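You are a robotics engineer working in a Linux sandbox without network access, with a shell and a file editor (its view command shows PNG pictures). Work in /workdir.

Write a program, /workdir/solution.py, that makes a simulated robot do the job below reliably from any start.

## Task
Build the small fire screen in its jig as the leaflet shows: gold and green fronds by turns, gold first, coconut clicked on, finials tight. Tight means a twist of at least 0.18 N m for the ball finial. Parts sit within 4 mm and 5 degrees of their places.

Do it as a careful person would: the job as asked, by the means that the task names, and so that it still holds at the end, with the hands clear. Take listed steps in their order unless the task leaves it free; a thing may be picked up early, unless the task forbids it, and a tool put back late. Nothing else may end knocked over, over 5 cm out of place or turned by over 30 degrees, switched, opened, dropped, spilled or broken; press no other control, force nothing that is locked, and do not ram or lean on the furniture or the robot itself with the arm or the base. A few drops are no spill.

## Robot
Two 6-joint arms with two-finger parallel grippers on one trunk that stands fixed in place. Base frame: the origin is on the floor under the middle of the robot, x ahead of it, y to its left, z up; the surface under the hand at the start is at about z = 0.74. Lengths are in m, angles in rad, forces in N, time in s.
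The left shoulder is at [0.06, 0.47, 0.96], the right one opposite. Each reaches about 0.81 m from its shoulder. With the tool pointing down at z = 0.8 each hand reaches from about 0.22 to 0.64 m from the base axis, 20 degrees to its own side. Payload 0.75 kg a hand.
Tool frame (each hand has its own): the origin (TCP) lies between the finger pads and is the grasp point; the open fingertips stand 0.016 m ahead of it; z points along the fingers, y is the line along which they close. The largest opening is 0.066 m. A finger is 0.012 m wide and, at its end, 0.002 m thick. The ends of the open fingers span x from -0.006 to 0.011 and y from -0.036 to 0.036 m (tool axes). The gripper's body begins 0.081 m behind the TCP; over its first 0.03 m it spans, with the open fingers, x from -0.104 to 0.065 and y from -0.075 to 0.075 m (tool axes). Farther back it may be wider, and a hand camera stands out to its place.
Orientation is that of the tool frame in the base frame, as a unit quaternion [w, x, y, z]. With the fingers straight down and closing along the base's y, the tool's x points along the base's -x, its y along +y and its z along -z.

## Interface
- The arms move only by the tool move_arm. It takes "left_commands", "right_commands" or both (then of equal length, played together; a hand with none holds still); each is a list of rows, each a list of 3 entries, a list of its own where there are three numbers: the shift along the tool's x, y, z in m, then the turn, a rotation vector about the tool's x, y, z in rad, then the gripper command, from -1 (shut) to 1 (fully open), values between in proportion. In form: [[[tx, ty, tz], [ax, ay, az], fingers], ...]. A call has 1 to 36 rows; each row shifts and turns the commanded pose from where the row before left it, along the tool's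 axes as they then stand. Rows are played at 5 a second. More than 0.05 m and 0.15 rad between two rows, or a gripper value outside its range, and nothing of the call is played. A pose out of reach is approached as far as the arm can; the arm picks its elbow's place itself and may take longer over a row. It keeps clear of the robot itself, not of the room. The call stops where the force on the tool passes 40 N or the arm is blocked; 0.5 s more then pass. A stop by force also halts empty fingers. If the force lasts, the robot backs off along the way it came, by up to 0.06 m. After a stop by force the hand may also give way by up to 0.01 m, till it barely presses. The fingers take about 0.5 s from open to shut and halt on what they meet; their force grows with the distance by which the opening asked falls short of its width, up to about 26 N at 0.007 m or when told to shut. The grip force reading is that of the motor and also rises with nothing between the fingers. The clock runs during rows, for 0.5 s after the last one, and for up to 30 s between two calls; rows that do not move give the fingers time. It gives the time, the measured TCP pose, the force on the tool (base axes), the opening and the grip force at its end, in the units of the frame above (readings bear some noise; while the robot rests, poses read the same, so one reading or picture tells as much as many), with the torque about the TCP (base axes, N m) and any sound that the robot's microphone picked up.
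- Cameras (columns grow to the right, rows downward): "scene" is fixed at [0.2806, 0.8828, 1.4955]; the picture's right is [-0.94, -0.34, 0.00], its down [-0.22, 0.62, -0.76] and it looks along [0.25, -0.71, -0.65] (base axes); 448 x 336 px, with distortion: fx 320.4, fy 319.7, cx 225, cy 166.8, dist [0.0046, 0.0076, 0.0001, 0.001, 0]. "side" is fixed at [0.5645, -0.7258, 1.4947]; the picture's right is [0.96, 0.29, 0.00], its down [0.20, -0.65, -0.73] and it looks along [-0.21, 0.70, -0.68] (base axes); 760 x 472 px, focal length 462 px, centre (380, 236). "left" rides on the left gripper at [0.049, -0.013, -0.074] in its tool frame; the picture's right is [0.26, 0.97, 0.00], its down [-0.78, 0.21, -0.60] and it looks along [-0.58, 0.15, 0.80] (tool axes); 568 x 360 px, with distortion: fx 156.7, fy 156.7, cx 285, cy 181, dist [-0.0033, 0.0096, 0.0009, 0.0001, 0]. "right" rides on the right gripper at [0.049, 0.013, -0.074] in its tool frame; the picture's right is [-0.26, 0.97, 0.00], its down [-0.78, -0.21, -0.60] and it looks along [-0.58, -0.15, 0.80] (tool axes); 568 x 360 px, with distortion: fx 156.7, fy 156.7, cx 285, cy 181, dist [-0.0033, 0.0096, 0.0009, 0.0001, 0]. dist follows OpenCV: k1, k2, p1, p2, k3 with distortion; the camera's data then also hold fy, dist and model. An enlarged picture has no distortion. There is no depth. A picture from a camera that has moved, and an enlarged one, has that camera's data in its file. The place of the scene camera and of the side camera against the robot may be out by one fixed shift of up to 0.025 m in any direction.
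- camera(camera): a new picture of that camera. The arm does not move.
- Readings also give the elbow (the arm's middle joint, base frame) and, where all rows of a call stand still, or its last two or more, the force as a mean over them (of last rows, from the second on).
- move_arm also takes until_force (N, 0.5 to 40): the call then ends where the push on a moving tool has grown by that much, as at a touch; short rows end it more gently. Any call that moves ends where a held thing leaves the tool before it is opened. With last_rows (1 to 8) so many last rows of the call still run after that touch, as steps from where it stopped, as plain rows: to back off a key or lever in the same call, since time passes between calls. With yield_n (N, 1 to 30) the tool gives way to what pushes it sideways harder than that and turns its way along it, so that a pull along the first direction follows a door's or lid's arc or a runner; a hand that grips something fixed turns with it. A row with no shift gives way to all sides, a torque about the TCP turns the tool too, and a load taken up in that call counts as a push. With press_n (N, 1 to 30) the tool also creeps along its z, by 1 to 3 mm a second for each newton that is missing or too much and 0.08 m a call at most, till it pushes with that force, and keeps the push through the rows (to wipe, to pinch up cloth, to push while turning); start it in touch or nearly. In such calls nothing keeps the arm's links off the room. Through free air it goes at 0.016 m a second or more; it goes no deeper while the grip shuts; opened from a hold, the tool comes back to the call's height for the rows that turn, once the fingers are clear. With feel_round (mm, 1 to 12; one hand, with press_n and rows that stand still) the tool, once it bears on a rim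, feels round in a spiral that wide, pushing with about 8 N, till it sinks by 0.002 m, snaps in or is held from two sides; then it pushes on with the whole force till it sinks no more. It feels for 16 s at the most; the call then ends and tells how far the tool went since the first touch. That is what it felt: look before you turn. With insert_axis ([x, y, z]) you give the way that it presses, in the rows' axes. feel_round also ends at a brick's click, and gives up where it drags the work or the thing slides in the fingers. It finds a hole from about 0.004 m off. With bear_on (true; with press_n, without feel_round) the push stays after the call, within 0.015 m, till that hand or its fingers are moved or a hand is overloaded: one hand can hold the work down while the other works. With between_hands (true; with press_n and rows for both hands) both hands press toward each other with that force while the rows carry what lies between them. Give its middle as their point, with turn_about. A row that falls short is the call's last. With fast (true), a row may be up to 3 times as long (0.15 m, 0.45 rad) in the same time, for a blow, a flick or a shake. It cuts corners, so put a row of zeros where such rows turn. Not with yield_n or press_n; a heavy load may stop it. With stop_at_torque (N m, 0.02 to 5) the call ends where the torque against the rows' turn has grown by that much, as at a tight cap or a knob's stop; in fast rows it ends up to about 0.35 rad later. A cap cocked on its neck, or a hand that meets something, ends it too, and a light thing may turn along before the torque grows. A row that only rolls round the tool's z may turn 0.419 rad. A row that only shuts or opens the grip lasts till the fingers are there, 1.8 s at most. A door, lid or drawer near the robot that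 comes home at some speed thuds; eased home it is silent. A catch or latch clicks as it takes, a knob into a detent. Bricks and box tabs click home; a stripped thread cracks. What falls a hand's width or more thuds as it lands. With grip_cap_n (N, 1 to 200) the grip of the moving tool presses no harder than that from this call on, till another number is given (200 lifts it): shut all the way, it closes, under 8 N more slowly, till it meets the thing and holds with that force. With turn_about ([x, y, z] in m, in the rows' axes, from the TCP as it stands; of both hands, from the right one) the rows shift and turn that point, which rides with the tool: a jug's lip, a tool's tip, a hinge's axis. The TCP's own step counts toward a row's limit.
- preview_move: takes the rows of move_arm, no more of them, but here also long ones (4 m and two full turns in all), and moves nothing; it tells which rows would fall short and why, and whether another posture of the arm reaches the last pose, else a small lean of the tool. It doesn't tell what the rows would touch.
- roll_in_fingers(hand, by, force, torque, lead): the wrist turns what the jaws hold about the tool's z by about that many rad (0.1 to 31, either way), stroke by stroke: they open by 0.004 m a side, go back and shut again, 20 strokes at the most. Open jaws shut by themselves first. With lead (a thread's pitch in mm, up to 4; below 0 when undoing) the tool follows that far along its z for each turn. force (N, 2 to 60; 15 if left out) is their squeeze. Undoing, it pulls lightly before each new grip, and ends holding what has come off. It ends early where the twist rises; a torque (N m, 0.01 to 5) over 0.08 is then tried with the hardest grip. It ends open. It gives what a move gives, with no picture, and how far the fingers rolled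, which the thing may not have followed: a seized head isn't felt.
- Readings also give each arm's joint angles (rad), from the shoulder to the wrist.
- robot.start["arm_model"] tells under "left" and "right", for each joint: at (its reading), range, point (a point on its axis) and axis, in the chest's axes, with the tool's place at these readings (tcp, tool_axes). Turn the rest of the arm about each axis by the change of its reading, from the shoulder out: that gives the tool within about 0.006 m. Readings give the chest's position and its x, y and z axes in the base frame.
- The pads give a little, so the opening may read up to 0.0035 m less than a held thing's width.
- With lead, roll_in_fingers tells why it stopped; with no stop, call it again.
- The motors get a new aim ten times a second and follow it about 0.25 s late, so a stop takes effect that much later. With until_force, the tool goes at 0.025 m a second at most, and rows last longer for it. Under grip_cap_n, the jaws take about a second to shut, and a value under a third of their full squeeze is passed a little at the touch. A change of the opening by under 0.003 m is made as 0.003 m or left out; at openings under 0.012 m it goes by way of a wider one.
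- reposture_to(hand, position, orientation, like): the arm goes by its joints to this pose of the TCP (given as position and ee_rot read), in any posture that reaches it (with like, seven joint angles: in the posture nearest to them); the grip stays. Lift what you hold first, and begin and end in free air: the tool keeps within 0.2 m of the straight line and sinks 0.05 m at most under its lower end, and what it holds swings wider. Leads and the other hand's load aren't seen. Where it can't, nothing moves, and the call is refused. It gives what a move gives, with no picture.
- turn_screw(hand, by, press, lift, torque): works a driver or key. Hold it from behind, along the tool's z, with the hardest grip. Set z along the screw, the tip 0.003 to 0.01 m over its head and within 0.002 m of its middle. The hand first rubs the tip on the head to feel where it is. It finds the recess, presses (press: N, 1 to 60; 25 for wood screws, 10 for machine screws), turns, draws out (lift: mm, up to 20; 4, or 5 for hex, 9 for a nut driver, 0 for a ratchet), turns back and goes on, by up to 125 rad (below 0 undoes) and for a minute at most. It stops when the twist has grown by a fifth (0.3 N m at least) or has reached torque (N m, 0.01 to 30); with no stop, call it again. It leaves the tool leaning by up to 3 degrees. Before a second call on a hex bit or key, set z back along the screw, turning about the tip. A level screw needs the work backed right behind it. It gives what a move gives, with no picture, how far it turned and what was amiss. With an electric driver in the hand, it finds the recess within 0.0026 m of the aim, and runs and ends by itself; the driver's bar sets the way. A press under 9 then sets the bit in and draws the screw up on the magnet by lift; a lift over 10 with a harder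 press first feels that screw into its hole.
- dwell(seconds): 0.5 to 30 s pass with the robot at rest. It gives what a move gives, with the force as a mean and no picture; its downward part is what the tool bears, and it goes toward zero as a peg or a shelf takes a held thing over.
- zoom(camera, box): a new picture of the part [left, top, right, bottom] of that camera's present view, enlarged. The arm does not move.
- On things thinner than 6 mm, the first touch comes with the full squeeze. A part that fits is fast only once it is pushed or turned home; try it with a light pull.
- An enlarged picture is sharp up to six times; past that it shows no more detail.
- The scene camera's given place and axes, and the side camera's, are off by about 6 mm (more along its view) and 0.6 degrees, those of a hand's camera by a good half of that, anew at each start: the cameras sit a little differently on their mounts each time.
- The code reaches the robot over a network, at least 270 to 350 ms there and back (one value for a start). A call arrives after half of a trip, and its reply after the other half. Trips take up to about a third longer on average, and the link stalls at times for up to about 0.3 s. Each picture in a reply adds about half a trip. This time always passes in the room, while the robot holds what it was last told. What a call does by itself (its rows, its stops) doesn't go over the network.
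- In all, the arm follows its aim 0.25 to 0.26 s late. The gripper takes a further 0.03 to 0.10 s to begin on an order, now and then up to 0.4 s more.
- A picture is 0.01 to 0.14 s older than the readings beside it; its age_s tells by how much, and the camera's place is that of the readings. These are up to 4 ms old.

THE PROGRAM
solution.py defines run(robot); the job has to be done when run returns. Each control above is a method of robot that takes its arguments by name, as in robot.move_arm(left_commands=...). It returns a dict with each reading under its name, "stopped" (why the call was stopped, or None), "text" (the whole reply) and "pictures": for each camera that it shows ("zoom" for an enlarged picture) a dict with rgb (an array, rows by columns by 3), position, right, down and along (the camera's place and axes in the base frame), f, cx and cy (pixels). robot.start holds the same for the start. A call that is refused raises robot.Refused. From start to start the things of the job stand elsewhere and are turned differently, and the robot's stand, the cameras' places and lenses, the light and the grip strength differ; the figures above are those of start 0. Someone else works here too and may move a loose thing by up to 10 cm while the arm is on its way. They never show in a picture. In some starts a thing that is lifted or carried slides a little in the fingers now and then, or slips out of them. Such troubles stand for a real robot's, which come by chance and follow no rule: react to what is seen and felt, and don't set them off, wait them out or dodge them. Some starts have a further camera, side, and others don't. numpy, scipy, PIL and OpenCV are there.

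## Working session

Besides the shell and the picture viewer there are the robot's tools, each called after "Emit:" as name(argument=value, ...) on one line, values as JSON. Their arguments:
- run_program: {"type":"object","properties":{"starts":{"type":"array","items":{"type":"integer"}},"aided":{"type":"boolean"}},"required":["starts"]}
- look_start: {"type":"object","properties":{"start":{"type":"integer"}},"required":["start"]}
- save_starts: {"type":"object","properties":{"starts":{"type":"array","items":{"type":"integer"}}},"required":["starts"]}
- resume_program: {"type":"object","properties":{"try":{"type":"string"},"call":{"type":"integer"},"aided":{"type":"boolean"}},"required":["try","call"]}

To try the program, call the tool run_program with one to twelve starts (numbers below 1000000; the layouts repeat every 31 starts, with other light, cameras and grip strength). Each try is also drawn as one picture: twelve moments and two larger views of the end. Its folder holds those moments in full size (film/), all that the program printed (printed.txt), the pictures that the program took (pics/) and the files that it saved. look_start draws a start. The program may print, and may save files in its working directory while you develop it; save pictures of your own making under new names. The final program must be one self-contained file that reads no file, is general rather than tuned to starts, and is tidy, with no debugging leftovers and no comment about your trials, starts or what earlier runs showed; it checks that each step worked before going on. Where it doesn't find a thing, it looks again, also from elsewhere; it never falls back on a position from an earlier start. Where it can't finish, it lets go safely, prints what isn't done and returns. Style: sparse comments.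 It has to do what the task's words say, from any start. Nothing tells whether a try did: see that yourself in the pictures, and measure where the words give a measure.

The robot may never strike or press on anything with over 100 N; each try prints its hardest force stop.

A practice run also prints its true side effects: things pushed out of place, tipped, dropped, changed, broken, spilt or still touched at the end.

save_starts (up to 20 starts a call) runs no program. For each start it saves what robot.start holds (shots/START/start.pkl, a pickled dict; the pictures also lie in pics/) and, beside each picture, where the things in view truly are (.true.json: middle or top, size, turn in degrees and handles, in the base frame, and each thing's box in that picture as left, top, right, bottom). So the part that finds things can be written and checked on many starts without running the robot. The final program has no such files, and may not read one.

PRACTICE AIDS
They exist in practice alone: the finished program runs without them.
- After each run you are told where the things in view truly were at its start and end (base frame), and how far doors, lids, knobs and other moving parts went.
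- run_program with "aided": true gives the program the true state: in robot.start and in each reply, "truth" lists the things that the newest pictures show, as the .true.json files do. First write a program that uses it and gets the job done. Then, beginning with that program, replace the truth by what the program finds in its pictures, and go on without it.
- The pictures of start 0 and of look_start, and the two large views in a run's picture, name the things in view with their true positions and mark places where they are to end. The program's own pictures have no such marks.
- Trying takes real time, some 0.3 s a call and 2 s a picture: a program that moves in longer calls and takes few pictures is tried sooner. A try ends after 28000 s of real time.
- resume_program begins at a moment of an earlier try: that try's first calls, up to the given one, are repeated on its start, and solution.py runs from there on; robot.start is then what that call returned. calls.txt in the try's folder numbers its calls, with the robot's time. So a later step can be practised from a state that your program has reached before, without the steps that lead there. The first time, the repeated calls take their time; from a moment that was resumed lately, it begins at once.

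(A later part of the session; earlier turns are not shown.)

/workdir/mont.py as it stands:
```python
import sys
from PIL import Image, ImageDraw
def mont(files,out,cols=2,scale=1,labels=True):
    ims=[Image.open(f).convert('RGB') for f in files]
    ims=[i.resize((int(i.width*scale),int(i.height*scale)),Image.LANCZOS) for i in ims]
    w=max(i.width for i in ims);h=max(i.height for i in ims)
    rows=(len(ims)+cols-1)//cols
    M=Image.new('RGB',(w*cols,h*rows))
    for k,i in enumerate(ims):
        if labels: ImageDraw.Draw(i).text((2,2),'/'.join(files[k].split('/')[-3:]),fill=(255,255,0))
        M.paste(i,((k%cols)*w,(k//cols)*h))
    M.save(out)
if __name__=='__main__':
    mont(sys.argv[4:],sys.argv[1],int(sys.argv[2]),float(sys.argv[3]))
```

```bash
cd /workdir; cat > tr.py <<'E'
import json,sys,pickle,os
names=None
T={}
for s in range(40):
    t=json.load(open(f'shots/{s}/pics/000_scene.true.json'))['things']
    T[s]=t
for nm in ['palm trunk','arched foot','copper upright','socketed copper rail','plain copper rail','brass mesh panel','drooping gold frond','upright gold frond','drooping green frond']:
    print(nm)
    for s in range(33):
        print(' ',s,' | '.join(f"{x['centre']} y{x['yaw']} t{x['tilt']} {x['foot_top_z']}" for x in T[s] if x['name']==nm))
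print(set((x['name'],tuple(x['size'])) for s in T for x in T[s]))
E
python3 tr.py
```

```text
palm trunk
  0 [0.489, 0.145, 0.76] y-179.0 t92 [0.745, 0.776]
  1 [0.584, 0.509, 0.76] y166.0 t72 [0.706, 0.815]
  2 [0.477, -0.003, 0.761] y-57.0 t90 [0.75, 0.773]
  3 [0.462, 0.12, 0.76] y-168.0 t92 [0.745, 0.776]
  4 [0.623, 0.251, 0.761] y141.0 t90 [0.75, 0.773]
  5 [0.331, 0.495, 0.76] y157.0 t72 [0.702, 0.817]
  6 [0.496, 0.238, 0.761] y170.0 t90 [0.749, 0.773]
  7 [0.46, 0.236, 0.764] y167.0 t90 [0.746, 0.782]
  8 [0.508, 0.123, 0.761] y-96.0 t89 [0.746, 0.777]
  9 [0.523, 0.408, 0.761] y-139.0 t90 [0.75, 0.773]
  10 [0.566, 0.314, 0.75] y111.0 t100 [0.707, 0.794]
  11 [0.332, 0.456, 0.768] y-88.0 t91 [0.755, 0.78]
  12 [0.372, 0.515, 0.75] y123.0 t92 [0.735, 0.766]
  13 [0.485, 0.196, 0.759] y69.0 t95 [0.734, 0.785]
  14 [0.539, 0.169, 0.762] y-75.0 t92 [0.743, 0.781]
  15 [0.615, 0.097, 0.76] y134.0 t91 [0.747, 0.772]
  16 [0.585, 0.353, 0.762] y52.0 t86 [0.74, 0.785]
  17 [0.526, 0.283, 0.761] y-148.0 t90 [0.75, 0.773]
  18 [0.408, 0.5, 0.769] y-45.0 t86 [0.749, 0.788]
  19 [0.488, 0.72, 0.76] y-82.0 t72 [0.706, 0.815]
  20 [0.51, 0.149, 0.76] y-61.0 t92 [0.745, 0.776]
  21 [0.62, 0.201, 0.76] y-58.0 t90 [0.749, 0.772]
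  22 [0.339, 0.401, 0.769] y-47.0 t86 [0.748, 0.79]
  23 [0.492, 0.155, 0.763] y124.0 t95 [0.743, 0.783]
  24 [0.392, 0.413, 0.768] y26.0 t92 [0.753, 0.784]
  25 [0.546, 0.314, 0.75] y111.0 t100 [0.707, 0.793]
  26 [0.566, 0.169, 0.76] y71.0 t91 [0.748, 0.773]
  27 [0.616, 0.172, 0.76] y96.0 t91 [0.747, 0.772]
  28 [0.583, 0.231, 0.76] y-150.0 t92 [0.745, 0.776]
  29 [0.511, 0.264, 0.75] y112.0 t101 [0.706, 0.794]
  30 [0.557, 0.259, 0.761] y-165.0 t90 [0.75, 0.773]
  31 [0.489, 0.145, 0.76] y-179.0 t92 [0.745, 0.776]
  32 [0.584, 0.509, 0.76] y166.0 t72 [0.706, 0.815]
arched foot
  0 [0.414, -0.328, 0.805] y-94.0 t0 [0.758, 0.852] | [0.451, -0.419, 0.796] y96.0 t8 [0.74, 0.853]
  1 [0.497, -0.526, 0.804] y176.0 t3 [0.753, 0.856] | [0.449, -0.561, 0.796] y175.0 t8 [0.74, 0.853]
  2 [0.348, -0.528, 0.787] y94.0 t0 [0.74, 0.834] | [0.412, -0.462, 0.805] y-91.0 t0 [0.758, 0.852]
  3 [0.436, -0.377, 0.805] y-69.0 t0 [0.758, 0.852] | [0.521, -0.454, 0.796] y146.0 t8 [0.74, 0.853]
  4 [0.419, -0.487, 0.787] y111.0 t0 [0.74, 0.834] | [0.43, -0.399, 0.805] y-89.0 t0 [0.758, 0.852]
  5 [0.424, -0.347, 0.805] y-106.0 t0 [0.758, 0.852] | [0.449, -0.475, 0.787] y-124.0 t0 [0.74, 0.834]
  6 [0.281, -0.353, 0.787] y-174.0 t0 [0.74, 0.834] | [0.494, -0.478, 0.752] y-179.0 t90 [0.732, 0.772]
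  7 [0.48, -0.379, 0.796] y113.0 t8 [0.74, 0.853] | [0.578, -0.371, 0.796] y4.0 t8 [0.74, 0.853]
  8 [0.337, -0.27, 0.757] y-90.0 t104 [0.728, 0.785] | [0.424, -0.452, 0.787] y115.0 t0 [0.74, 0.834]
  9 [0.4, -0.242, 0.796] y-6.0 t8 [0.74, 0.853] | [0.526, -0.305, 0.787] y-97.0 t0 [0.74, 0.834]
  10 [0.483, -0.319, 0.796] y-70.0 t8 [0.74, 0.853] | [0.413, -0.482, 0.752] y-75.0 t92 [0.728, 0.775]
  11 [0.434, -0.324, 0.805] y75.0 t0 [0.758, 0.852] | [0.38, -0.452, 0.787] y-77.0 t0 [0.74, 0.834]
  12 [0.597, -0.424, 0.787] y-101.0 t0 [0.74, 0.834] | [0.396, -0.485, 0.752] y-161.0 t90 [0.732, 0.772]
  13 [0.725, -0.332, 0.796] y-96.0 t8 [0.74, 0.853] | [0.479, -0.452, 0.755] y-64.0 t76 [0.732, 0.778]
  14 [0.54, -0.503, 0.787] y-87.0 t0 [0.74, 0.834] | [0.404, -0.402, 0.796] y53.0 t8 [0.74, 0.853]
  15 [0.381, -0.364, 0.805] y-98.0 t0 [0.758, 0.852] | [0.444, -0.494, 0.796] y-45.0 t8 [0.74, 0.853]
  16 [0.572, -0.369, 0.796] y161.0 t8 [0.74, 0.853] | [0.404, -0.17, 0.767] y64.0 t111 [0.719, 0.815]
  17 [0.626, -0.388, 0.787] y-155.0 t0 [0.74, 0.834] | [0.484, -0.469, 0.787] y115.0 t0 [0.74, 0.834]
  18 [0.452, -0.342, 0.805] y-59.0 t0 [0.758, 0.852] | [0.484, -0.434, 0.787] y107.0 t0 [0.74, 0.834]
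  19 [0.425, -0.33, 0.805] y-97.0 t0 [0.758, 0.852] | [0.38, -0.447, 0.796] y-49.0 t8 [0.74, 0.853]
  20 [0.413, -0.398, 0.805] y-66.0 t0 [0.758, 0.852] | [0.488, -0.481, 0.796] y-36.0 t8 [0.74, 0.853]
  21 [0.443, -0.38, 0.796] y-178.0 t8 [0.74, 0.853] | [0.659, -0.442, 0.787] y-115.0 t0 [0.74, 0.834]
  22 [0.511, -0.479, 0.787] y104.0 t0 [0.74, 0.834] | [0.371, -0.472, 0.796] y150.0 t8 [0.74, 0.853]
  23 [0.752, -0.328, 0.796] y74.0 t8 [0.74, 0.853] | [0.553, -0.442, 0.796] y-112.0 t8 [0.74, 0.853]
  24 [0.344, -0.405, 0.787] y-120.0 t0 [0.74, 0.834] | [0.677, -0.182, 0.787] y-22.0 t0 [0.74, 0.834]
  25 [0.547, -0.452, 0.787] y-56.0 t0 [0.74, 0.834] | [0.352, -0.448, 0.755] y58.0 t76 [0.732, 0.778]
  26 [0.501, -0.37, 0.761] y-162.0 t83 [0.732, 0.789] | [0.492, -0.515, 0.796] y108.0 t8 [0.74, 0.853]
  27 [0.381, -0.442, 0.796] y113.0 t8 [0.74, 0.853] | [0.509, -0.468, 0.796] y0.0 t8 [0.74, 0.853]
  28 [0.48, -0.431, 0.787] y112.0 t0 [0.74, 0.834] | [0.617, -0.375, 0.796] y171.0 t8 [0.74, 0.853]
  29 [0.417, -0.451, 0.8] y10.0 t5 [0.748, 0.853] | [0.641, -0.44, 0.787] y170.0 t0 [0.74, 0.834]
  30 [0.368, -0.391, 0.796] y107.0 t8 [0.74, 0.853] | [0.431, -0.462, 0.787] y-99.0 t0 [0.74, 0.834]
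  31 [0.414, -0.329, 0.805] y-94.0 t0 [0.758, 0.852] | [0.45, -0.419, 0.796] y96.0 t8 [0.74, 0.853]
  32 [0.497, -0.526, 0.804] y176.0 t3 [0.753, 0.856] | [0.449, -0.561, 0.796] y175.0 t8 [0.74, 0.853]
copper upright
  0 [0.548, -0.339, 0.875] y-94.0 t0 [0.758, 0.993] | [0.594, -0.397, 0.875] y-94.0 t0 [0.758, 0.993]
  1 [0.59, -0.447, 0.875] y-97.0 t0 [0.758, 0.993] | [0.633, -0.508, 0.875] y-97.0 t0 [0.758, 0.993]
  2 [0.548, -0.409, 0.875] y-91.0 t0 [0.758, 0.993] | [0.597, -0.464, 0.875] y-91.0 t0 [0.758, 0.993]
  3 [0.562, -0.328, 0.875] y-69.0 t0 [0.758, 0.993] | [0.628, -0.361, 0.875] y-69.0 t0 [0.758, 0.993]
  4 [0.564, -0.342, 0.875] y-89.0 t0 [0.758, 0.993] | [0.615, -0.397, 0.875] y-89.0 t0 [0.758, 0.993]
  5 [0.554, -0.384, 0.875] y-106.0 t0 [0.758, 0.993] | [0.587, -0.451, 0.875] y-106.0 t0 [0.758, 0.993]
  6 [0.616, -0.34, 0.875] y-90.0 t0 [0.758, 0.993] | [0.666, -0.395, 0.875] y-90.0 t0 [0.758, 0.993]
  7 [0.59, -0.269, 0.875] y-84.0 t0 [0.758, 0.993] | [0.645, -0.319, 0.875] y-84.0 t0 [0.758, 0.993]
  8 [0.53, -0.315, 0.875] y-90.0 t0 [0.758, 0.993] | [0.58, -0.37, 0.875] y-90.0 t0 [0.758, 0.993]
  9 [0.584, -0.217, 0.875] y-97.0 t0 [0.758, 0.993] | [0.626, -0.278, 0.875] y-97.0 t0 [0.758, 0.993]
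  10 [0.597, -0.35, 0.875] y-99.0 t0 [0.758, 0.993] | [0.638, -0.412, 0.875] y-99.0 t0 [0.758, 0.993]
  11 [0.544, -0.315, 0.875] y-94.0 t0 [0.758, 0.993] | [0.591, -0.373, 0.875] y-94.0 t0 [0.758, 0.993]
  12 [0.53, -0.315, 0.875] y-90.0 t0 [0.758, 0.993] | [0.58, -0.37, 0.875] y-90.0 t0 [0.758, 0.993]
  13 [0.574, -0.293, 0.875] y-85.0 t0 [0.758, 0.993] | [0.628, -0.343, 0.875] y-85.0 t0 [0.758, 0.993]
  14 [0.604, -0.366, 0.875] y-88.0 t0 [0.758, 0.993] | [0.655, -0.42, 0.875] y-88.0 t0 [0.758, 0.993]
  15 [0.515, -0.382, 0.875] y-98.0 t0 [0.758, 0.993] | [0.557, -0.443, 0.875] y-98.0 t0 [0.758, 0.993]
  16 [0.605, -0.259, 0.875] y-105.0 t0 [0.758, 0.993] | [0.639, -0.325, 0.875] y-105.0 t0 [0.758, 0.993]
  17 [0.51, -0.321, 0.875] y-94.0 t0 [0.758, 0.993] | [0.555, -0.379, 0.875] y-94.0 t0 [0.758, 0.993]
  18 [0.554, -0.32, 0.875] y-72.0 t0 [0.758, 0.993] | [0.619, -0.357, 0.875] y-72.0 t0 [0.758, 0.993]
  19 [0.559, -0.346, 0.875] y-97.0 t0 [0.758, 0.993] | [0.602, -0.406, 0.875] y-97.0 t0 [0.758, 0.993]
  20 [0.536, -0.343, 0.875] y-66.0 t0 [0.758, 0.993] | [0.604, -0.374, 0.875] y-66.0 t0 [0.758, 0.993]
  21 [0.572, -0.305, 0.875] y-88.0 t0 [0.758, 0.993] | [0.623, -0.359, 0.875] y-88.0 t0 [0.758, 0.993]
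  22 [0.57, -0.348, 0.875] y-88.0 t0 [0.758, 0.993] | [0.622, -0.401, 0.875] y-88.0 t0 [0.758, 0.993]
  23 [0.636, -0.337, 0.875] y-89.0 t0 [0.758, 0.993] | [0.687, -0.391, 0.875] y-89.0 t0 [0.758, 0.993]
  24 [0.523, -0.305, 0.875] y-96.0 t0 [0.758, 0.993] | [0.567, -0.365, 0.875] y-96.0 t0 [0.758, 0.993]
  25 [0.58, -0.315, 0.875] y-90.0 t0 [0.758, 0.993] | [0.63, -0.37, 0.875] y-90.0 t0 [0.758, 0.993]
  26 [0.566, -0.442, 0.875] y-98.0 t0 [0.758, 0.993] | [0.607, -0.502, 0.875] y-97.0 t0 [0.758, 0.993]
  27 [0.557, -0.365, 0.875] y-96.0 t0 [0.758, 0.993] | [0.601, -0.425, 0.875] y-96.0 t0 [0.758, 0.993]
  28 [0.664, -0.328, 0.875] y-99.0 t0 [0.758, 0.993] | [0.705, -0.39, 0.875] y-99.0 t0 [0.758, 0.993]
  29 [0.503, -0.404, 0.875] y-90.0 t0 [0.758, 0.993] | [0.553, -0.459, 0.875] y-90.0 t0 [0.758, 0.993]
  30 [0.551, -0.334, 0.875] y-96.0 t0 [0.758, 0.993] | [0.596, -0.393, 0.875] y-96.0 t0 [0.758, 0.993]
  31 [0.548, -0.339, 0.875] y-94.0 t0 [0.758, 0.993] | [0.594, -0.397, 0.875] y-94.0 t0 [0.758, 0.993]
  32 [0.59, -0.447, 0.875] y-97.0 t0 [0.758, 0.993] | [0.633, -0.508, 0.875] y-97.0 t0 [0.758, 0.993]
socketed copper rail
  0 [0.369, 0.1, 0.796] y-90.0 t0 [0.774, 0.818]
  1 [0.422, 0.014, 0.796] y-93.0 t0 [0.774, 0.818]
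  2 [0.383, -0.003, 0.796] y-89.0 t0 [0.774, 0.818]
  3 [0.374, 0.106, 0.796] y-91.0 t0 [0.774, 0.818]
  4 [0.439, 0.06, 0.796] y-90.0 t0 [0.774, 0.818]
  5 [0.375, 0.118, 0.796] y-92.0 t0 [0.774, 0.818]
  6 [0.389, 0.11, 0.796] y-90.0 t0 [0.774, 0.818]
  7 [0.389, 0.16, 0.796] y-90.0 t0 [0.774, 0.818]
  8 [0.389, 0.11, 0.796] y-90.0 t0 [0.774, 0.818]
  9 [0.368, 0.226, 0.796] y-90.0 t0 [0.774, 0.818]
  10 [0.439, 0.11, 0.796] y-90.0 t0 [0.774, 0.818]
  11 [0.379, 0.119, 0.796] y-89.0 t0 [0.774, 0.818]
  12 [0.384, 0.126, 0.796] y-92.0 t0 [0.774, 0.818]
  13 [0.374, 0.159, 0.796] y-91.0 t0 [0.774, 0.818]
  14 [0.439, 0.06, 0.796] y-90.0 t0 [0.774, 0.818]
  15 [0.372, 0.062, 0.796] y-91.0 t0 [0.774, 0.818]
  16 [0.389, 0.21, 0.796] y-90.0 t0 [0.774, 0.818]
  17 [0.373, 0.098, 0.796] y-87.0 t0 [0.774, 0.818]
  18 [0.37, 0.11, 0.796] y-88.0 t0 [0.774, 0.818]
  19 [0.382, 0.116, 0.796] y-88.0 t0 [0.774, 0.818]
  20 [0.369, 0.103, 0.796] y-91.0 t0 [0.774, 0.818]
  21 [0.425, 0.126, 0.796] y-87.0 t0 [0.774, 0.818]
  22 [0.389, 0.06, 0.796] y-90.0 t0 [0.774, 0.818]
  23 [0.389, 0.052, 0.796] y-90.0 t0 [0.774, 0.818]
  24 [0.366, 0.158, 0.796] y-89.0 t0 [0.774, 0.818]
  25 [0.439, 0.11, 0.796] y-90.0 t0 [0.774, 0.818]
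  26 [0.379, 0.016, 0.796] y-88.0 t0 [0.774, 0.818]
  27 [0.378, 0.115, 0.796] y-89.0 t0 [0.774, 0.818]
  28 [0.423, 0.128, 0.796] y-89.0 t0 [0.774, 0.818]
  29 [0.389, 0.06, 0.796] y-90.0 t0 [0.774, 0.818]
  30 [0.369, 0.12, 0.796] y-92.0 t0 [0.774, 0.818]
  31 [0.369, 0.1, 0.796] y-90.0 t0 [0.774, 0.818]
  32 [0.422, 0.014, 0.796] y-93.0 t0 [0.774, 0.818]
plain copper rail
  0 [0.3, 0.1, 0.782] y-90.0 t0 [0.764, 0.8]
  1 [0.354, 0.017, 0.782] y-93.0 t0 [0.764, 0.8]
  2 [0.314, -0.005, 0.782] y-89.0 t0 [0.764, 0.8]
  3 [0.305, 0.107, 0.782] y-91.0 t0 [0.764, 0.8]
  4 [0.37, 0.06, 0.782] y-90.0 t0 [0.764, 0.8]
  5 [0.306, 0.12, 0.782] y-92.0 t0 [0.764, 0.8]
  6 [0.32, 0.11, 0.782] y-90.0 t0 [0.764, 0.8]
  7 [0.32, 0.16, 0.782] y-90.0 t0 [0.764, 0.8]
  8 [0.32, 0.11, 0.782] y-90.0 t0 [0.764, 0.8]
  9 [0.299, 0.226, 0.782] y-90.0 t0 [0.764, 0.8]
  10 [0.37, 0.11, 0.782] y-90.0 t0 [0.764, 0.8]
  11 [0.31, 0.118, 0.782] y-89.0 t0 [0.764, 0.8]
  12 [0.315, 0.128, 0.782] y-92.0 t0 [0.764, 0.8]
  13 [0.306, 0.16, 0.782] y-91.0 t0 [0.764, 0.8]
  14 [0.37, 0.06, 0.782] y-90.0 t0 [0.764, 0.8]
  15 [0.304, 0.063, 0.782] y-91.0 t0 [0.764, 0.8]
  16 [0.32, 0.21, 0.782] y-90.0 t0 [0.764, 0.8]
  17 [0.304, 0.094, 0.782] y-87.0 t0 [0.764, 0.8]
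  18 [0.301, 0.107, 0.782] y-88.0 t0 [0.764, 0.8]
  19 [0.313, 0.114, 0.782] y-88.0 t0 [0.764, 0.8]
  20 [0.3, 0.105, 0.782] y-91.0 t0 [0.764, 0.8]
  21 [0.356, 0.123, 0.782] y-87.0 t0 [0.764, 0.8]
  22 [0.32, 0.06, 0.782] y-90.0 t0 [0.764, 0.8]
  23 [0.321, 0.052, 0.782] y-90.0 t0 [0.764, 0.8]
  24 [0.298, 0.157, 0.782] y-89.0 t0 [0.764, 0.8]
  25 [0.37, 0.11, 0.782] y-90.0 t0 [0.764, 0.8]
  26 [0.31, 0.014, 0.782] y-88.0 t0 [0.764, 0.8]
  27 [0.309, 0.114, 0.782] y-89.0 t0 [0.764, 0.8]
  28 [0.354, 0.127, 0.782] y-89.0 t0 [0.764, 0.8]
  29 [0.32, 0.06, 0.782] y-90.0 t0 [0.764, 0.8]
  30 [0.301, 0.122, 0.782] y-92.0 t0 [0.764, 0.8]
  31 [0.3, 0.1, 0.782] y-90.0 t0 [0.764, 0.8]
  32 [0.354, 0.017, 0.782] y-93.0 t0 [0.764, 0.8]
brass mesh panel
  0 [0.543, 0.591, 0.859] y0.0 t2 [0.758, 0.961]
  1 [0.524, 0.436, 0.859] y2.0 t2 [0.758, 0.961]
  2 [0.464, 0.497, 0.859] y14.0 t2 [0.758, 0.961]
  3 [0.444, 0.559, 0.859] y9.0 t2 [0.758, 0.961]
  4 [0.586, 0.548, 0.859] y10.0 t2 [0.758, 0.961]
  5 [0.436, 0.55, 0.859] y1.0 t0 [0.758, 0.96]
  6 [0.519, 0.6, 0.859] y-13.0 t2 [0.758, 0.961]
  7 [0.446, 0.6, 0.859] y-6.0 t2 [0.758, 0.961]
  8 [0.467, 0.569, 0.859] y2.0 t2 [0.758, 0.961]
  9 [0.56, 0.703, 0.859] y0.0 t2 [0.758, 0.961]
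  10 [0.562, 0.598, 0.859] y-7.0 t2 [0.758, 0.961]
  11 [0.447, 0.601, 0.859] y-14.0 t2 [0.758, 0.961]
  12 [0.506, 0.608, 0.859] y0.0 t2 [0.758, 0.961]
  13 [0.443, 0.626, 0.859] y1.0 t2 [0.758, 0.961]
  14 [0.512, 0.519, 0.859] y-3.0 t2 [0.758, 0.961]
  15 [0.515, 0.534, 0.859] y3.0 t2 [0.758, 0.961]
  16 [0.447, 0.692, 0.859] y15.0 t2 [0.758, 0.961]
  17 [0.575, 0.587, 0.859] y3.0 t2 [0.758, 0.961]
  18 [0.471, 0.593, 0.859] y-2.0 t2 [0.758, 0.961]
  19 [0.463, 0.542, 0.859] y-2.0 t2 [0.758, 0.961]
  20 [0.449, 0.58, 0.859] y12.0 t2 [0.758, 0.961]
  21 [0.517, 0.572, 0.859] y6.0 t2 [0.758, 0.961]
  22 [0.458, 0.503, 0.859] y3.0 t2 [0.758, 0.961]
  23 [0.461, 0.549, 0.859] y8.0 t2 [0.758, 0.961]
  24 [0.471, 0.646, 0.859] y-18.0 t2 [0.758, 0.961]
  25 [0.575, 0.591, 0.859] y2.0 t2 [0.758, 0.961]
  26 [0.481, 0.491, 0.859] y19.0 t2 [0.758, 0.961]
  27 [0.475, 0.6, 0.859] y2.0 t2 [0.758, 0.961]
  28 [0.573, 0.6, 0.859] y-3.0 t2 [0.758, 0.961]
  29 [0.462, 0.524, 0.859] y13.0 t2 [0.758, 0.961]
  30 [0.543, 0.601, 0.859] y-11.0 t2 [0.758, 0.961]
  31 [0.543, 0.59, 0.859] y0.0 t2 [0.758, 0.961]
  32 [0.524, 0.436, 0.859] y2.0 t2 [0.758, 0.961]
drooping gold frond
  0 [0.572, 0.363, 0.813] y-92.0 t2 [0.769, 0.857]
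  1 [0.648, 0.269, 0.813] y-90.0 t2 [0.769, 0.857]
  2 [0.58, 0.27, 0.813] y-87.0 t2 [0.769, 0.857]
  3 [0.598, 0.369, 0.813] y-90.0 t2 [0.769, 0.857]
  4 [0.648, 0.319, 0.813] y-90.0 t2 [0.769, 0.857]
  5 [0.584, 0.38, 0.813] y-91.0 t2 [0.769, 0.857]
  6 [0.598, 0.369, 0.813] y-90.0 t2 [0.769, 0.857]
  7 [0.615, 0.411, 0.813] y-90.0 t2 [0.769, 0.857]
  8 [0.59, 0.382, 0.813] y-87.0 t2 [0.769, 0.857]
  9 [0.599, 0.511, 0.813] y-85.0 t2 [0.769, 0.857]
  10 [0.648, 0.369, 0.813] y-90.0 t2 [0.769, 0.857]
  11 [0.58, 0.38, 0.813] y-87.0 t2 [0.769, 0.857]
  12 [0.609, 0.381, 0.813] y-88.0 t2 [0.769, 0.857]
  13 [0.596, 0.411, 0.813] y-92.0 t2 [0.769, 0.857]
  14 [0.639, 0.319, 0.813] y-91.0 t2 [0.769, 0.857]
  15 [0.587, 0.348, 0.813] y-91.0 t2 [0.769, 0.857]
  16 [0.601, 0.494, 0.813] y-86.0 t2 [0.769, 0.857]
  17 [0.606, 0.366, 0.813] y-88.0 t2 [0.769, 0.857]
  18 [0.603, 0.405, 0.813] y-92.0 t2 [0.769, 0.857]
  19 [0.598, 0.369, 0.813] y-90.0 t2 [0.769, 0.857]
  20 [0.613, 0.374, 0.813] y-92.0 t2 [0.769, 0.857]
  21 [0.652, 0.369, 0.813] y-90.0 t2 [0.769, 0.857]
  22 [0.604, 0.327, 0.813] y-87.0 t2 [0.769, 0.857]
  23 [0.579, 0.342, 0.813] y-84.0 t2 [0.769, 0.857]
  24 [0.614, 0.44, 0.813] y-85.0 t2 [0.769, 0.857]
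  25 [0.648, 0.37, 0.813] y-90.0 t2 [0.769, 0.857]
  26 [0.598, 0.269, 0.813] y-90.0 t2 [0.769, 0.857]
  27 [0.576, 0.377, 0.813] y-92.0 t2 [0.769, 0.857]
  28 [0.648, 0.369, 0.813] y-90.0 t2 [0.769, 0.857]
  29 [0.598, 0.32, 0.813] y-90.0 t2 [0.769, 0.857]
  30 [0.598, 0.37, 0.813] y-90.0 t2 [0.769, 0.857]
  31 [0.572, 0.363, 0.813] y-92.0 t2 [0.769, 0.857]
  32 [0.648, 0.269, 0.813] y-90.0 t2 [0.769, 0.857]
upright gold frond
  0 [0.371, 0.379, 0.816] y-92.0 t2 [0.775, 0.857]
  1 [0.447, 0.279, 0.816] y-90.0 t2 [0.775, 0.857]
  2 [0.379, 0.268, 0.816] y-87.0 t2 [0.775, 0.857]
  3 [0.397, 0.379, 0.816] y-90.0 t2 [0.775, 0.857]
  4 [0.447, 0.329, 0.816] y-90.0 t2 [0.775, 0.857]
  5 [0.383, 0.392, 0.816] y-91.0 t2 [0.775, 0.857]
  6 [0.397, 0.379, 0.816] y-90.0 t2 [0.775, 0.857]
  7 [0.414, 0.421, 0.816] y-90.0 t2 [0.775, 0.857]
  8 [0.39, 0.38, 0.816] y-87.0 t2 [0.775, 0.857]
  9 [0.399, 0.501, 0.816] y-85.0 t2 [0.775, 0.857]
  10 [0.447, 0.379, 0.816] y-90.0 t2 [0.775, 0.857]
  11 [0.379, 0.378, 0.816] y-87.0 t2 [0.775, 0.857]
  12 [0.408, 0.381, 0.816] y-87.0 t2 [0.775, 0.857]
  13 [0.396, 0.427, 0.816] y-92.0 t2 [0.775, 0.857]
  14 [0.439, 0.334, 0.816] y-91.0 t2 [0.775, 0.857]
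  15 [0.386, 0.359, 0.816] y-91.0 t2 [0.775, 0.857]
  16 [0.4, 0.49, 0.816] y-86.0 t2 [0.775, 0.857]
  17 [0.405, 0.369, 0.816] y-88.0 t2 [0.775, 0.857]
  18 [0.403, 0.421, 0.816] y-92.0 t2 [0.775, 0.857]
  19 [0.397, 0.379, 0.816] y-90.0 t2 [0.775, 0.857]
  20 [0.413, 0.389, 0.816] y-91.0 t2 [0.775, 0.857]
  21 [0.451, 0.38, 0.816] y-90.0 t2 [0.775, 0.857]
  22 [0.403, 0.327, 0.816] y-87.0 t2 [0.775, 0.857]
  23 [0.378, 0.33, 0.816] y-84.0 t2 [0.775, 0.857]
  24 [0.414, 0.433, 0.816] y-85.0 t2 [0.775, 0.857]
  25 
  26 [0.397, 0.279, 0.816] y-90.0 t2 [0.775, 0.857]
  27 [0.376, 0.394, 0.816] y-92.0 t2 [0.775, 0.857]
  28 [0.447, 0.379, 0.816] y-90.0 t2 [0.775, 0.857]
  29 [0.397, 0.329, 0.816] y-90.0 t2 [0.775, 0.857]
  30 [0.397, 0.379, 0.816] y-90.0 t2 [0.775, 0.857]
  31 [0.372, 0.379, 0.816] y-92.0 t2 [0.775, 0.857]
  32 [0.447, 0.279, 0.816] y-90.0 t2 [0.775, 0.857]
drooping green frond
  0 [0.647, -0.175, 0.813] y-94.0 t2 [0.769, 0.857]
  1 [0.637, -0.253, 0.813] y-89.0 t2 [0.769, 0.857]
  2 [0.613, -0.267, 0.813] y-92.0 t2 [0.769, 0.857]
  3 [0.599, -0.156, 0.813] y-90.0 t2 [0.769, 0.857]
  4 [0.637, -0.202, 0.813] y-91.0 t2 [0.769, 0.857]
  5 [0.596, -0.172, 0.813] y-93.0 t2 [0.769, 0.857]
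  6 [0.636, -0.193, 0.813] y-96.0 t2 [0.769, 0.857]
  7 [0.61, -0.109, 0.813] y-86.0 t2 [0.769, 0.857]
  8 [0.603, -0.145, 0.813] y-88.0 t2 [0.769, 0.857]
  9 [0.594, -0.047, 0.813] y-89.0 t2 [0.769, 0.857]
  10 [0.664, -0.174, 0.813] y-90.0 t2 [0.769, 0.857]
  11 [0.608, -0.161, 0.813] y-91.0 t2 [0.769, 0.857]
  12 [0.642, -0.139, 0.813] y-79.0 t2 [0.769, 0.857]
  13 [0.628, -0.131, 0.813] y-94.0 t2 [0.769, 0.857]
  14 [0.719, -0.207, 0.813] y-90.0 t2 [0.769, 0.857]
  15 [0.576, -0.201, 0.813] y-88.0 t2 [0.769, 0.857]
  16 [0.635, -0.063, 0.813] y-92.0 t2 [0.769, 0.857]
  17 [0.598, -0.149, 0.813] y-90.0 t2 [0.769, 0.857]
  18 [0.62, -0.149, 0.813] y-88.0 t2 [0.769, 0.857]
  19 [0.622, -0.173, 0.813] y-97.0 t2 [0.769, 0.857]
  20 [0.602, -0.154, 0.813] y-88.0 t2 [0.769, 0.857]
  21 [0.648, -0.149, 0.813] y-90.0 t2 [0.769, 0.857]
  22 [0.603, -0.2, 0.813] y-89.0 t2 [0.769, 0.857]
  23 [0.598, -0.199, 0.813] y-90.0 t2 [0.769, 0.857]
  24 [0.589, -0.127, 0.813] y-93.0 t2 [0.769, 0.857]
  25 [0.635, -0.16, 0.813] y-96.0 t2 [0.769, 0.857]
  26 [0.678, -0.252, 0.813] y-93.0 t2 [0.769, 0.857]
  27 [0.656, -0.148, 0.813] y-85.0 t2 [0.769, 0.857]
  28 [0.648, -0.149, 0.813] y-90.0 t2 [0.769, 0.857]
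  29 [0.649, -0.198, 0.813] y-88.0 t2 [0.769, 0.857]
  30 [0.681, -0.155, 0.813] y-90.0 t2 [0.769, 0.857]
  31 [0.647, -0.175, 0.813] y-94.0 t2 [0.769, 0.857]
  32 [0.637, -0.253, 0.813] y-89.0 t2 [0.769, 0.857]
{('arching green frond', (0.119, 0.023, 0.06)), ('rising gold frond', (0.124, 0.025, 0.041)), ('socketed copper rail', (0.345, 0.066, 0.044)), ('upright gold frond', (0.086, 0.023, 0.078)), ('ball finial', (0.027, 0.027, 0.041)), ('copper upright', (0.022, 0.022, 0.235)), ('rising green frond', (0.124, 0.025, 0.041)), ('upright green frond', (0.086, 0.023, 0.078)), ('plain copper rail', (0.345, 0.024, 0.036)), ('arching gold frond', (0.119, 0.023, 0.06)), ('drooping green frond', (0.073, 0.026, 0.085)), ('brass mesh panel', (0.292, 0.005, 0.202)), ('arched foot', (0.024, 0.15, 0.094)), ('palm trunk', (0.052, 0.022, 0.197)), ('drooping gold frond', (0.073, 0.026, 0.086))}
```

```bash
cd /workdir; grep -l "ball finial" shots/*/pics/*.true.json | head; grep -h -o '{"name": "ball finial[^}]*}' shots/*/pics/*.true.json | head -20; ls shots/*/pics/000_side.png | wc -l;  python3 mont.py v/b.png 3 1.2 shots/{1,2,3,4,5,6,7,8,9,10,11,12}/pics/000_scene.png
cat > solution.py <<'E'
import numpy as np
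def run(robot):
    r=robot.zoom(camera='side',box=[20,60,300,300])
    print(r['text'])
    p=r['pictures']['zoom']; print({k:(v if k!='rgb' else v.shape) for k,v in p.items()})
    for b in ([20,120,150,220],[130,60,260,160],[60,200,190,300],[170,130,300,230],[100,130,230,230]):
        r=robot.zoom(camera='side',box=b)
        p=r['pictures']['zoom']; print({k:(v if k!='rgb' else v.shape) for k,v in p.items()})
    print(dir(robot))
    print(r.get('truth'))
E
```

```text
shots/25/pics/000_left.true.json
shots/25/pics/000_right.true.json
shots/25/pics/000_scene.true.json
shots/25/pics/000_side.true.json
{"name": "ball finial", "centre": [0.37, -0.151, 0.76], "size": [0.027, 0.027, 0.041], "yaw": -114.0, "tilt": 0, "foot_top_z": [0.74, 0.781], "box": [99, 75, 135, 95]}
{"name": "ball finial", "centre": [0.37, -0.151, 0.76], "size": [0.027, 0.027, 0.041], "yaw": -114.0, "tilt": 0, "foot_top_z": [0.74, 0.781], "box": [307, 108, 319, 122]}
{"name": "ball finial", "centre": [0.37, -0.151, 0.76], "size": [0.027, 0.027, 0.041], "yaw": -114.0, "tilt": 0, "foot_top_z": [0.74, 0.781], "box": [211, 190, 218, 200]}
{"name": "ball finial", "centre": [0.37, -0.151, 0.76], "size": [0.027, 0.027, 0.041], "yaw": -114.0, "tilt": 0, "foot_top_z": [0.74, 0.781], "box": [358, 291, 368, 305]}
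40
```

Emit:
run_program(starts=[4], aided=true)

```text
start 4: the program ran to its end; ended at 3 s after 6 calls; force stops 0; side effects: none; picture: runs/003_start4/film.png
truly, at the start (base frame, m): socketed copper rail middle [0.439, 0.06, 0.796], turned -90.0 degrees; plain copper rail middle [0.37, 0.06, 0.782], turned -90.0 degrees; arched foot middle [0.419, -0.487, 0.787], turned 111.0 degrees; copper upright middle [0.564, -0.342, 0.875], turned -89.0 degrees; arched foot middle [0.43, -0.399, 0.805], turned -89.0 degrees; copper upright middle [0.615, -0.397, 0.875], turned -89.0 degrees; brass mesh panel middle [0.586, 0.548, 0.859], turned 10.0 degrees; palm trunk middle [0.623, 0.251, 0.761], turned 141.0 degrees; drooping gold frond middle [0.648, 0.319, 0.813], turned -90.0 degrees; arching gold frond middle [0.583, 0.343, 0.799], turned -90.0 degrees; rising gold frond middle [0.512, 0.347, 0.794], turned -90.0 degrees; upright gold frond middle [0.447, 0.329, 0.816], turned -90.0 degrees; drooping green frond middle [0.637, -0.202, 0.813], turned -91.0 degrees; arching green frond middle [0.571, -0.224, 0.799], turned -91.0 degrees; rising green frond middle [0.5, -0.226, 0.794], turned -91.0 degrees; upright green frond middle [0.436, -0.206, 0.816], turned -91.0 degrees
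truly, at the end (base frame, m): socketed copper rail middle [0.439, 0.06, 0.796], turned -90.0 degrees; plain copper rail middle [0.37, 0.06, 0.782], turned -90.0 degrees; arched foot middle [0.419, -0.487, 0.787], turned 111.0 degrees; copper upright middle [0.564, -0.342, 0.875], turned -89.0 degrees; arched foot middle [0.43, -0.399, 0.805], turned -89.0 degrees; copper upright middle [0.615, -0.397, 0.875], turned -89.0 degrees; brass mesh panel middle [0.586, 0.548, 0.859], turned 10.0 degrees; palm trunk middle [0.623, 0.251, 0.761], turned 141.0 degrees; drooping gold frond middle [0.648, 0.319, 0.813], turned -90.0 degrees; arching gold frond middle [0.583, 0.343, 0.799], turned -90.0 degrees; rising gold frond middle [0.512, 0.347, 0.794], turned -90.0 degrees; upright gold frond middle [0.447, 0.329, 0.816], turned -90.0 degrees; drooping green frond middle [0.637, -0.202, 0.813], turned -91.0 degrees; arching green frond middle [0.571, -0.224, 0.799], turned -91.0 degrees; rising green frond middle [0.5, -0.226, 0.794], turned -91.0 degrees; upright green frond middle [0.436, -0.206, 0.816], turned -91.0 degrees
__', '__sizeof__', '__static_attributes__', '__str__', '__subclasshook__', '__weakref__', '_answer', '_n', 'start']
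[{'name': 'socketed copper rail', 'centre': [0.439, 0.06, 0.796], 'size': [0.345, 0.066, 0.044], 'yaw': -90.0, 'tilt': 0, 'foot_top_z': [0.774, 0.818]}, {'name': 'plain copper rail', 'centre': [0.37, 0.06, 0.782], 'size': [0.345, 0.024, 0.036], 'yaw': -90.0, 'tilt': 0, 'foot_top_z': [0.764, 0.8]}, {'name': 'arched foot', 'centre': [0.419, -0.487, 0.787], 'size': [0.024, 0.15, 0.094], 'yaw': 111.0, 'tilt': 0, 'foot_top_z': [0.74, 0.834]}, {'name': 'copper upright', 'centre': [0.564, -0.342, 0.875], 'size': [0.022, 0.022, 0.235], 'yaw': -89.0, 'tilt': 0, 'foot_top_z': [0.758, 0.993]}, {'name': 'arched foot', 'centre': [0.43, -0.399, 0.805], 'size': [0.024, 0.15, 0.094], 'yaw': -89.0, 'tilt': 0, 'foot_top_z': [0.758, 0.852]}, {'name': 'copper upright', 'centre': [0.615, -0.397, 0.875], 'size': [0.022, 0.022, 0.235], 'yaw': -89.0, 'tilt': 0, 'foot_top_z': [0.758, 0.993]}, {'name': 'brass mesh panel', 'centre': [0.586, 0.548, 0.859], 'size': [0.292, 0.005, 0.202], 'yaw': 10.0, 'tilt': 2, 'foot_top_z': [0.758, 0.961]}, {'name': 'palm trunk', 'centre': [0.623, 0.251, 0.761], 'size': [0.052, 0.022, 0.197], 'yaw': 141.0, 'tilt': 90, 'foot_top_z': [0.75, 0.773]}, {'name': 'drooping gold frond', 'centre': [0.648, 0.319, 0.813], 'size': [0.073, 0.026, 0.086], 'yaw': -90.0, 'tilt': 2, 'foot_top_z': [0.769, 0.857]}, {'name': 'arching gold frond', 'centre': [0.583, 0.343, 0.799], 'size': [0.119, 0.023, 0.06], 'yaw': -90.0, 'tilt': 3, 'foot_top_z': [0.765, 0.832]}, {'name': 'rising gold frond', 'centre': [0.512, 0.347, 0.794], 'size': [0.124, 0.025, 0.041], 'yaw': -90.0, 'tilt': 3, 'foot_top_z': [0.771, 0.817]}, {'name': 'upright gold frond', 'centre': [0.447, 0.329, 0.816], 'size': [0.086, 0.023, 0.078], 'yaw': -90.0, 'tilt': 2, 'foot_top_z': [0.775, 0.857]}, {'name': 'drooping green frond',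 'centre': [0.637, -0.202, 0.813], 'size': [0.073, 0.026, 0.085], 'yaw': -91.0, 'tilt': 2, 'foot_top_z': [0.769, 0.857]}, {'name': 'arching green frond', 'centre': [0.571, -0.224, 0.799], 'size': [0.119, 0.023, 0.06], 'yaw': -91.0, 'tilt': 3, 'foot_top_z': [0.765, 0.832]}, {'name': 'rising green frond', 'centre': [0.5, -0.226, 0.794], 'size': [0.124, 0.025, 0.041], 'yaw': -91.0, 'tilt': 3, 'foot_top_z': [0.771, 0.817]}, {'name': 'upright green frond', 'centre': [0.436, -0.206, 0.816], 'size': [0.086, 0.023, 0.078], 'yaw': -91.0, 'tilt': 2, 'foot_top_z': [0.775, 0.857]}]
```

View /workdir/v/b.png

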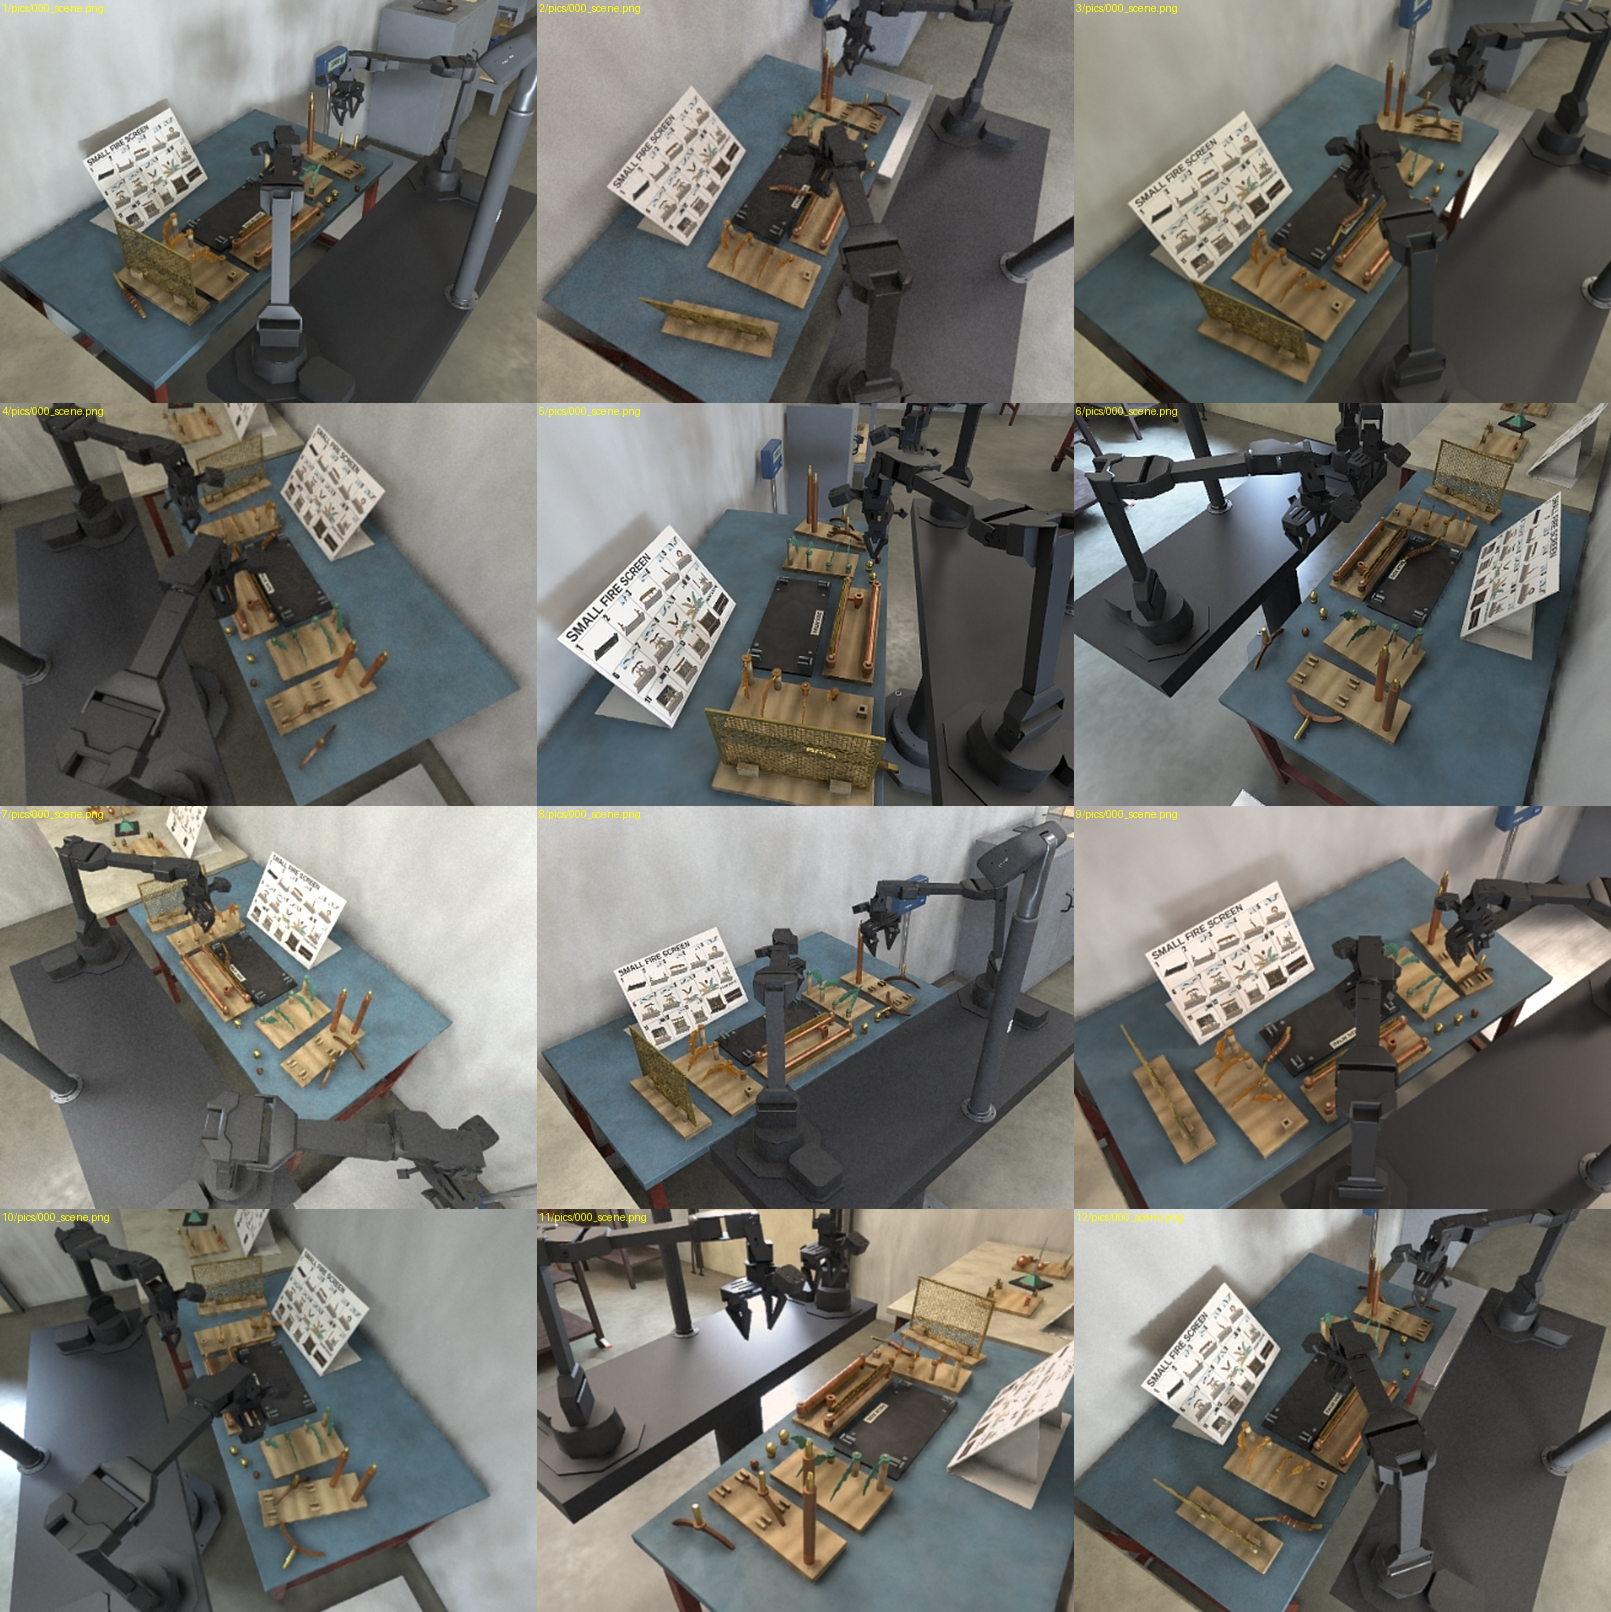

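```bash
cd /workdir; ls -R runs/003_start4 | head -50; cat runs/003_start4/printed.txt | cut -c1-600; cat runs/003_start4/calls.txt
```

```text
runs/003_start4:
calls.txt
film
film.png
pics
printed.txt
solution.py

runs/003_start4/film:
00_0s.png
01_0s.png
02_0s.png
03_0s.png
04_0s.png
05_0s.png
06_3s.png
07_3s.png
08_3s.png
09_3s.png
10_3s.png
11_3s.png

runs/003_start4/pics:
000_left.json
000_left.png
000_right.json
000_right.png
000_scene.json
000_scene.png
000_side.json
000_side.png
001_zoom.json
001_zoom.png
002_zoom.json
002_zoom.png
003_zoom.json
003_zoom.png
004_zoom.json
004_zoom.png
005_zoom.json
005_zoom.png
006_zoom.json
006_zoom.png
1.97 times; it has an f, cx and cy of its own
{'position': array([0.0159, 0.4404, 1.6933]), 'right': array([-0.6369, -0.771 ,  0.    ]), 'down': array([-0.6175,  0.5101, -0.5987]), 'along': array([ 0.4616, -0.3813, -0.801 ]), 'f': 1058.1, 'cx': 747.3, 'cy': 346.1, 'age_s': 0.122, 'rgb': (472, 760, 3)}
{'position': array([0.0159, 0.4404, 1.6933]), 'right': array([-0.6369, -0.771 ,  0.    ]), 'down': array([-0.6175,  0.5101, -0.5987]), 'along': array([ 0.4616, -0.3813, -0.801 ]), 'f': 2539.5, 'cx': 1772.4, 'cy': 547.5, 'age_s': 0.127, 'rgb': (472, 760, 3)}
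{'position': array([0.0159, 0.4404, 1.6933]), 'right': array([-0.6369, -0.771 ,  0.    ]), 'down': array([-0.6175,  0.5101, -0.5987]), 'along': array([ 0.4616, -0.3813, -0.801 ]), 'f': 2539.5, 'cx': 1253.2, 'cy': 830.7, 'age_s': 0.122, 'rgb': (472, 760, 3)}
{'position': array([0.0159, 0.4404, 1.6933]), 'right': array([-0.6369, -0.771 ,  0.    ]), 'down': array([-0.6175,  0.5101, -0.5987]), 'along': array([ 0.4616, -0.3813, -0.801 ]), 'f': 2539.5, 'cx': 1583.6, 'cy': 169.9, 'age_s': 0.137, 'rgb': (472, 760, 3)}
{'position': array([0.0159, 0.4404, 1.6933]), 'right': array([-0.6369, -0.771 ,  0.    ]), 'down': array([-0.6175,  0.5101, -0.5987]), 'along': array([ 0.4616, -0.3813, -0.801 ]), 'f': 2539.5, 'cx': 1064.4, 'cy': 500.3, 'age_s': 0.129, 'rgb': (472, 760, 3)}
{'position': array([0.0159, 0.4404, 1.6933]), 'right': array([-0.6369, -0.771 ,  0.    ]), 'down': array([-0.6175,  0.5101, -0.5987]), 'along': array([ 0.4616, -0.3813, -0.801 ]), 'f': 2539.5, 'cx': 1394.8, 'cy': 500.3, 'age_s': 0.128, 'rgb': (472, 760, 3)}
['Refused', '__class__', '__delattr__', '__dict__', '__dir__', '__doc__', '__eq__', '__firstlineno__', '__format__', '__ge__', '__getattr__', '__getattribute__', '__getstate__', '__gt__', '__hash__', '__init__', '__init_subclass__', '__le__', '__lt__', '__module__', '__ne__', '__new__', '__reduce__', '__reduce_ex__', '__repr__', '__setattr__', '__sizeof__', '__static_attributes__', '__str__', '__subclasshook__', '__weakref__', '_answer', '_n', 'start']
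[{'name': 'socketed copper rail', 'centre': [0.439, 0.06, 0.796], 'size': [0.345, 0.066, 0.044], 'yaw': -90.0, 'tilt': 0, 'foot_top_z': [0.774, 0.818]}, {'name': 'plain copper rail', 'centre': [0.37, 0.06, 0.782], 'size': [0.345, 0.024, 0.036], 'yaw': -90.0, 'tilt': 0, 'foot_top_z': [0.764, 0.8]}, {'name': 'arched foot', 'centre': [0.419, -0.487, 0.787], 'size': [0.024, 0.15, 0.094], 'yaw': 111.0, 'tilt': 0, 'foot_top_z': [0.74, 0.834]}, {'name': 'copper upright', 'centre': [0.564, -0.342, 0.875], 'size': [0.022, 0.022, 0.235], 'yaw': -89.0, 'tilt': 0, 'foot_top_z': [0.758, 0.993]}, {'name': '
1 0.2 s zoom
2 0.7 s zoom
3 1.1 s zoom
4 1.6 s zoom
5 2.1 s zoom
6 2.6 s zoom
```

```bash
cd /workdir; python3 mont.py v/b.png 2 1 runs/003_start4/pics/*zoom.png
```

```text
(no output)
```

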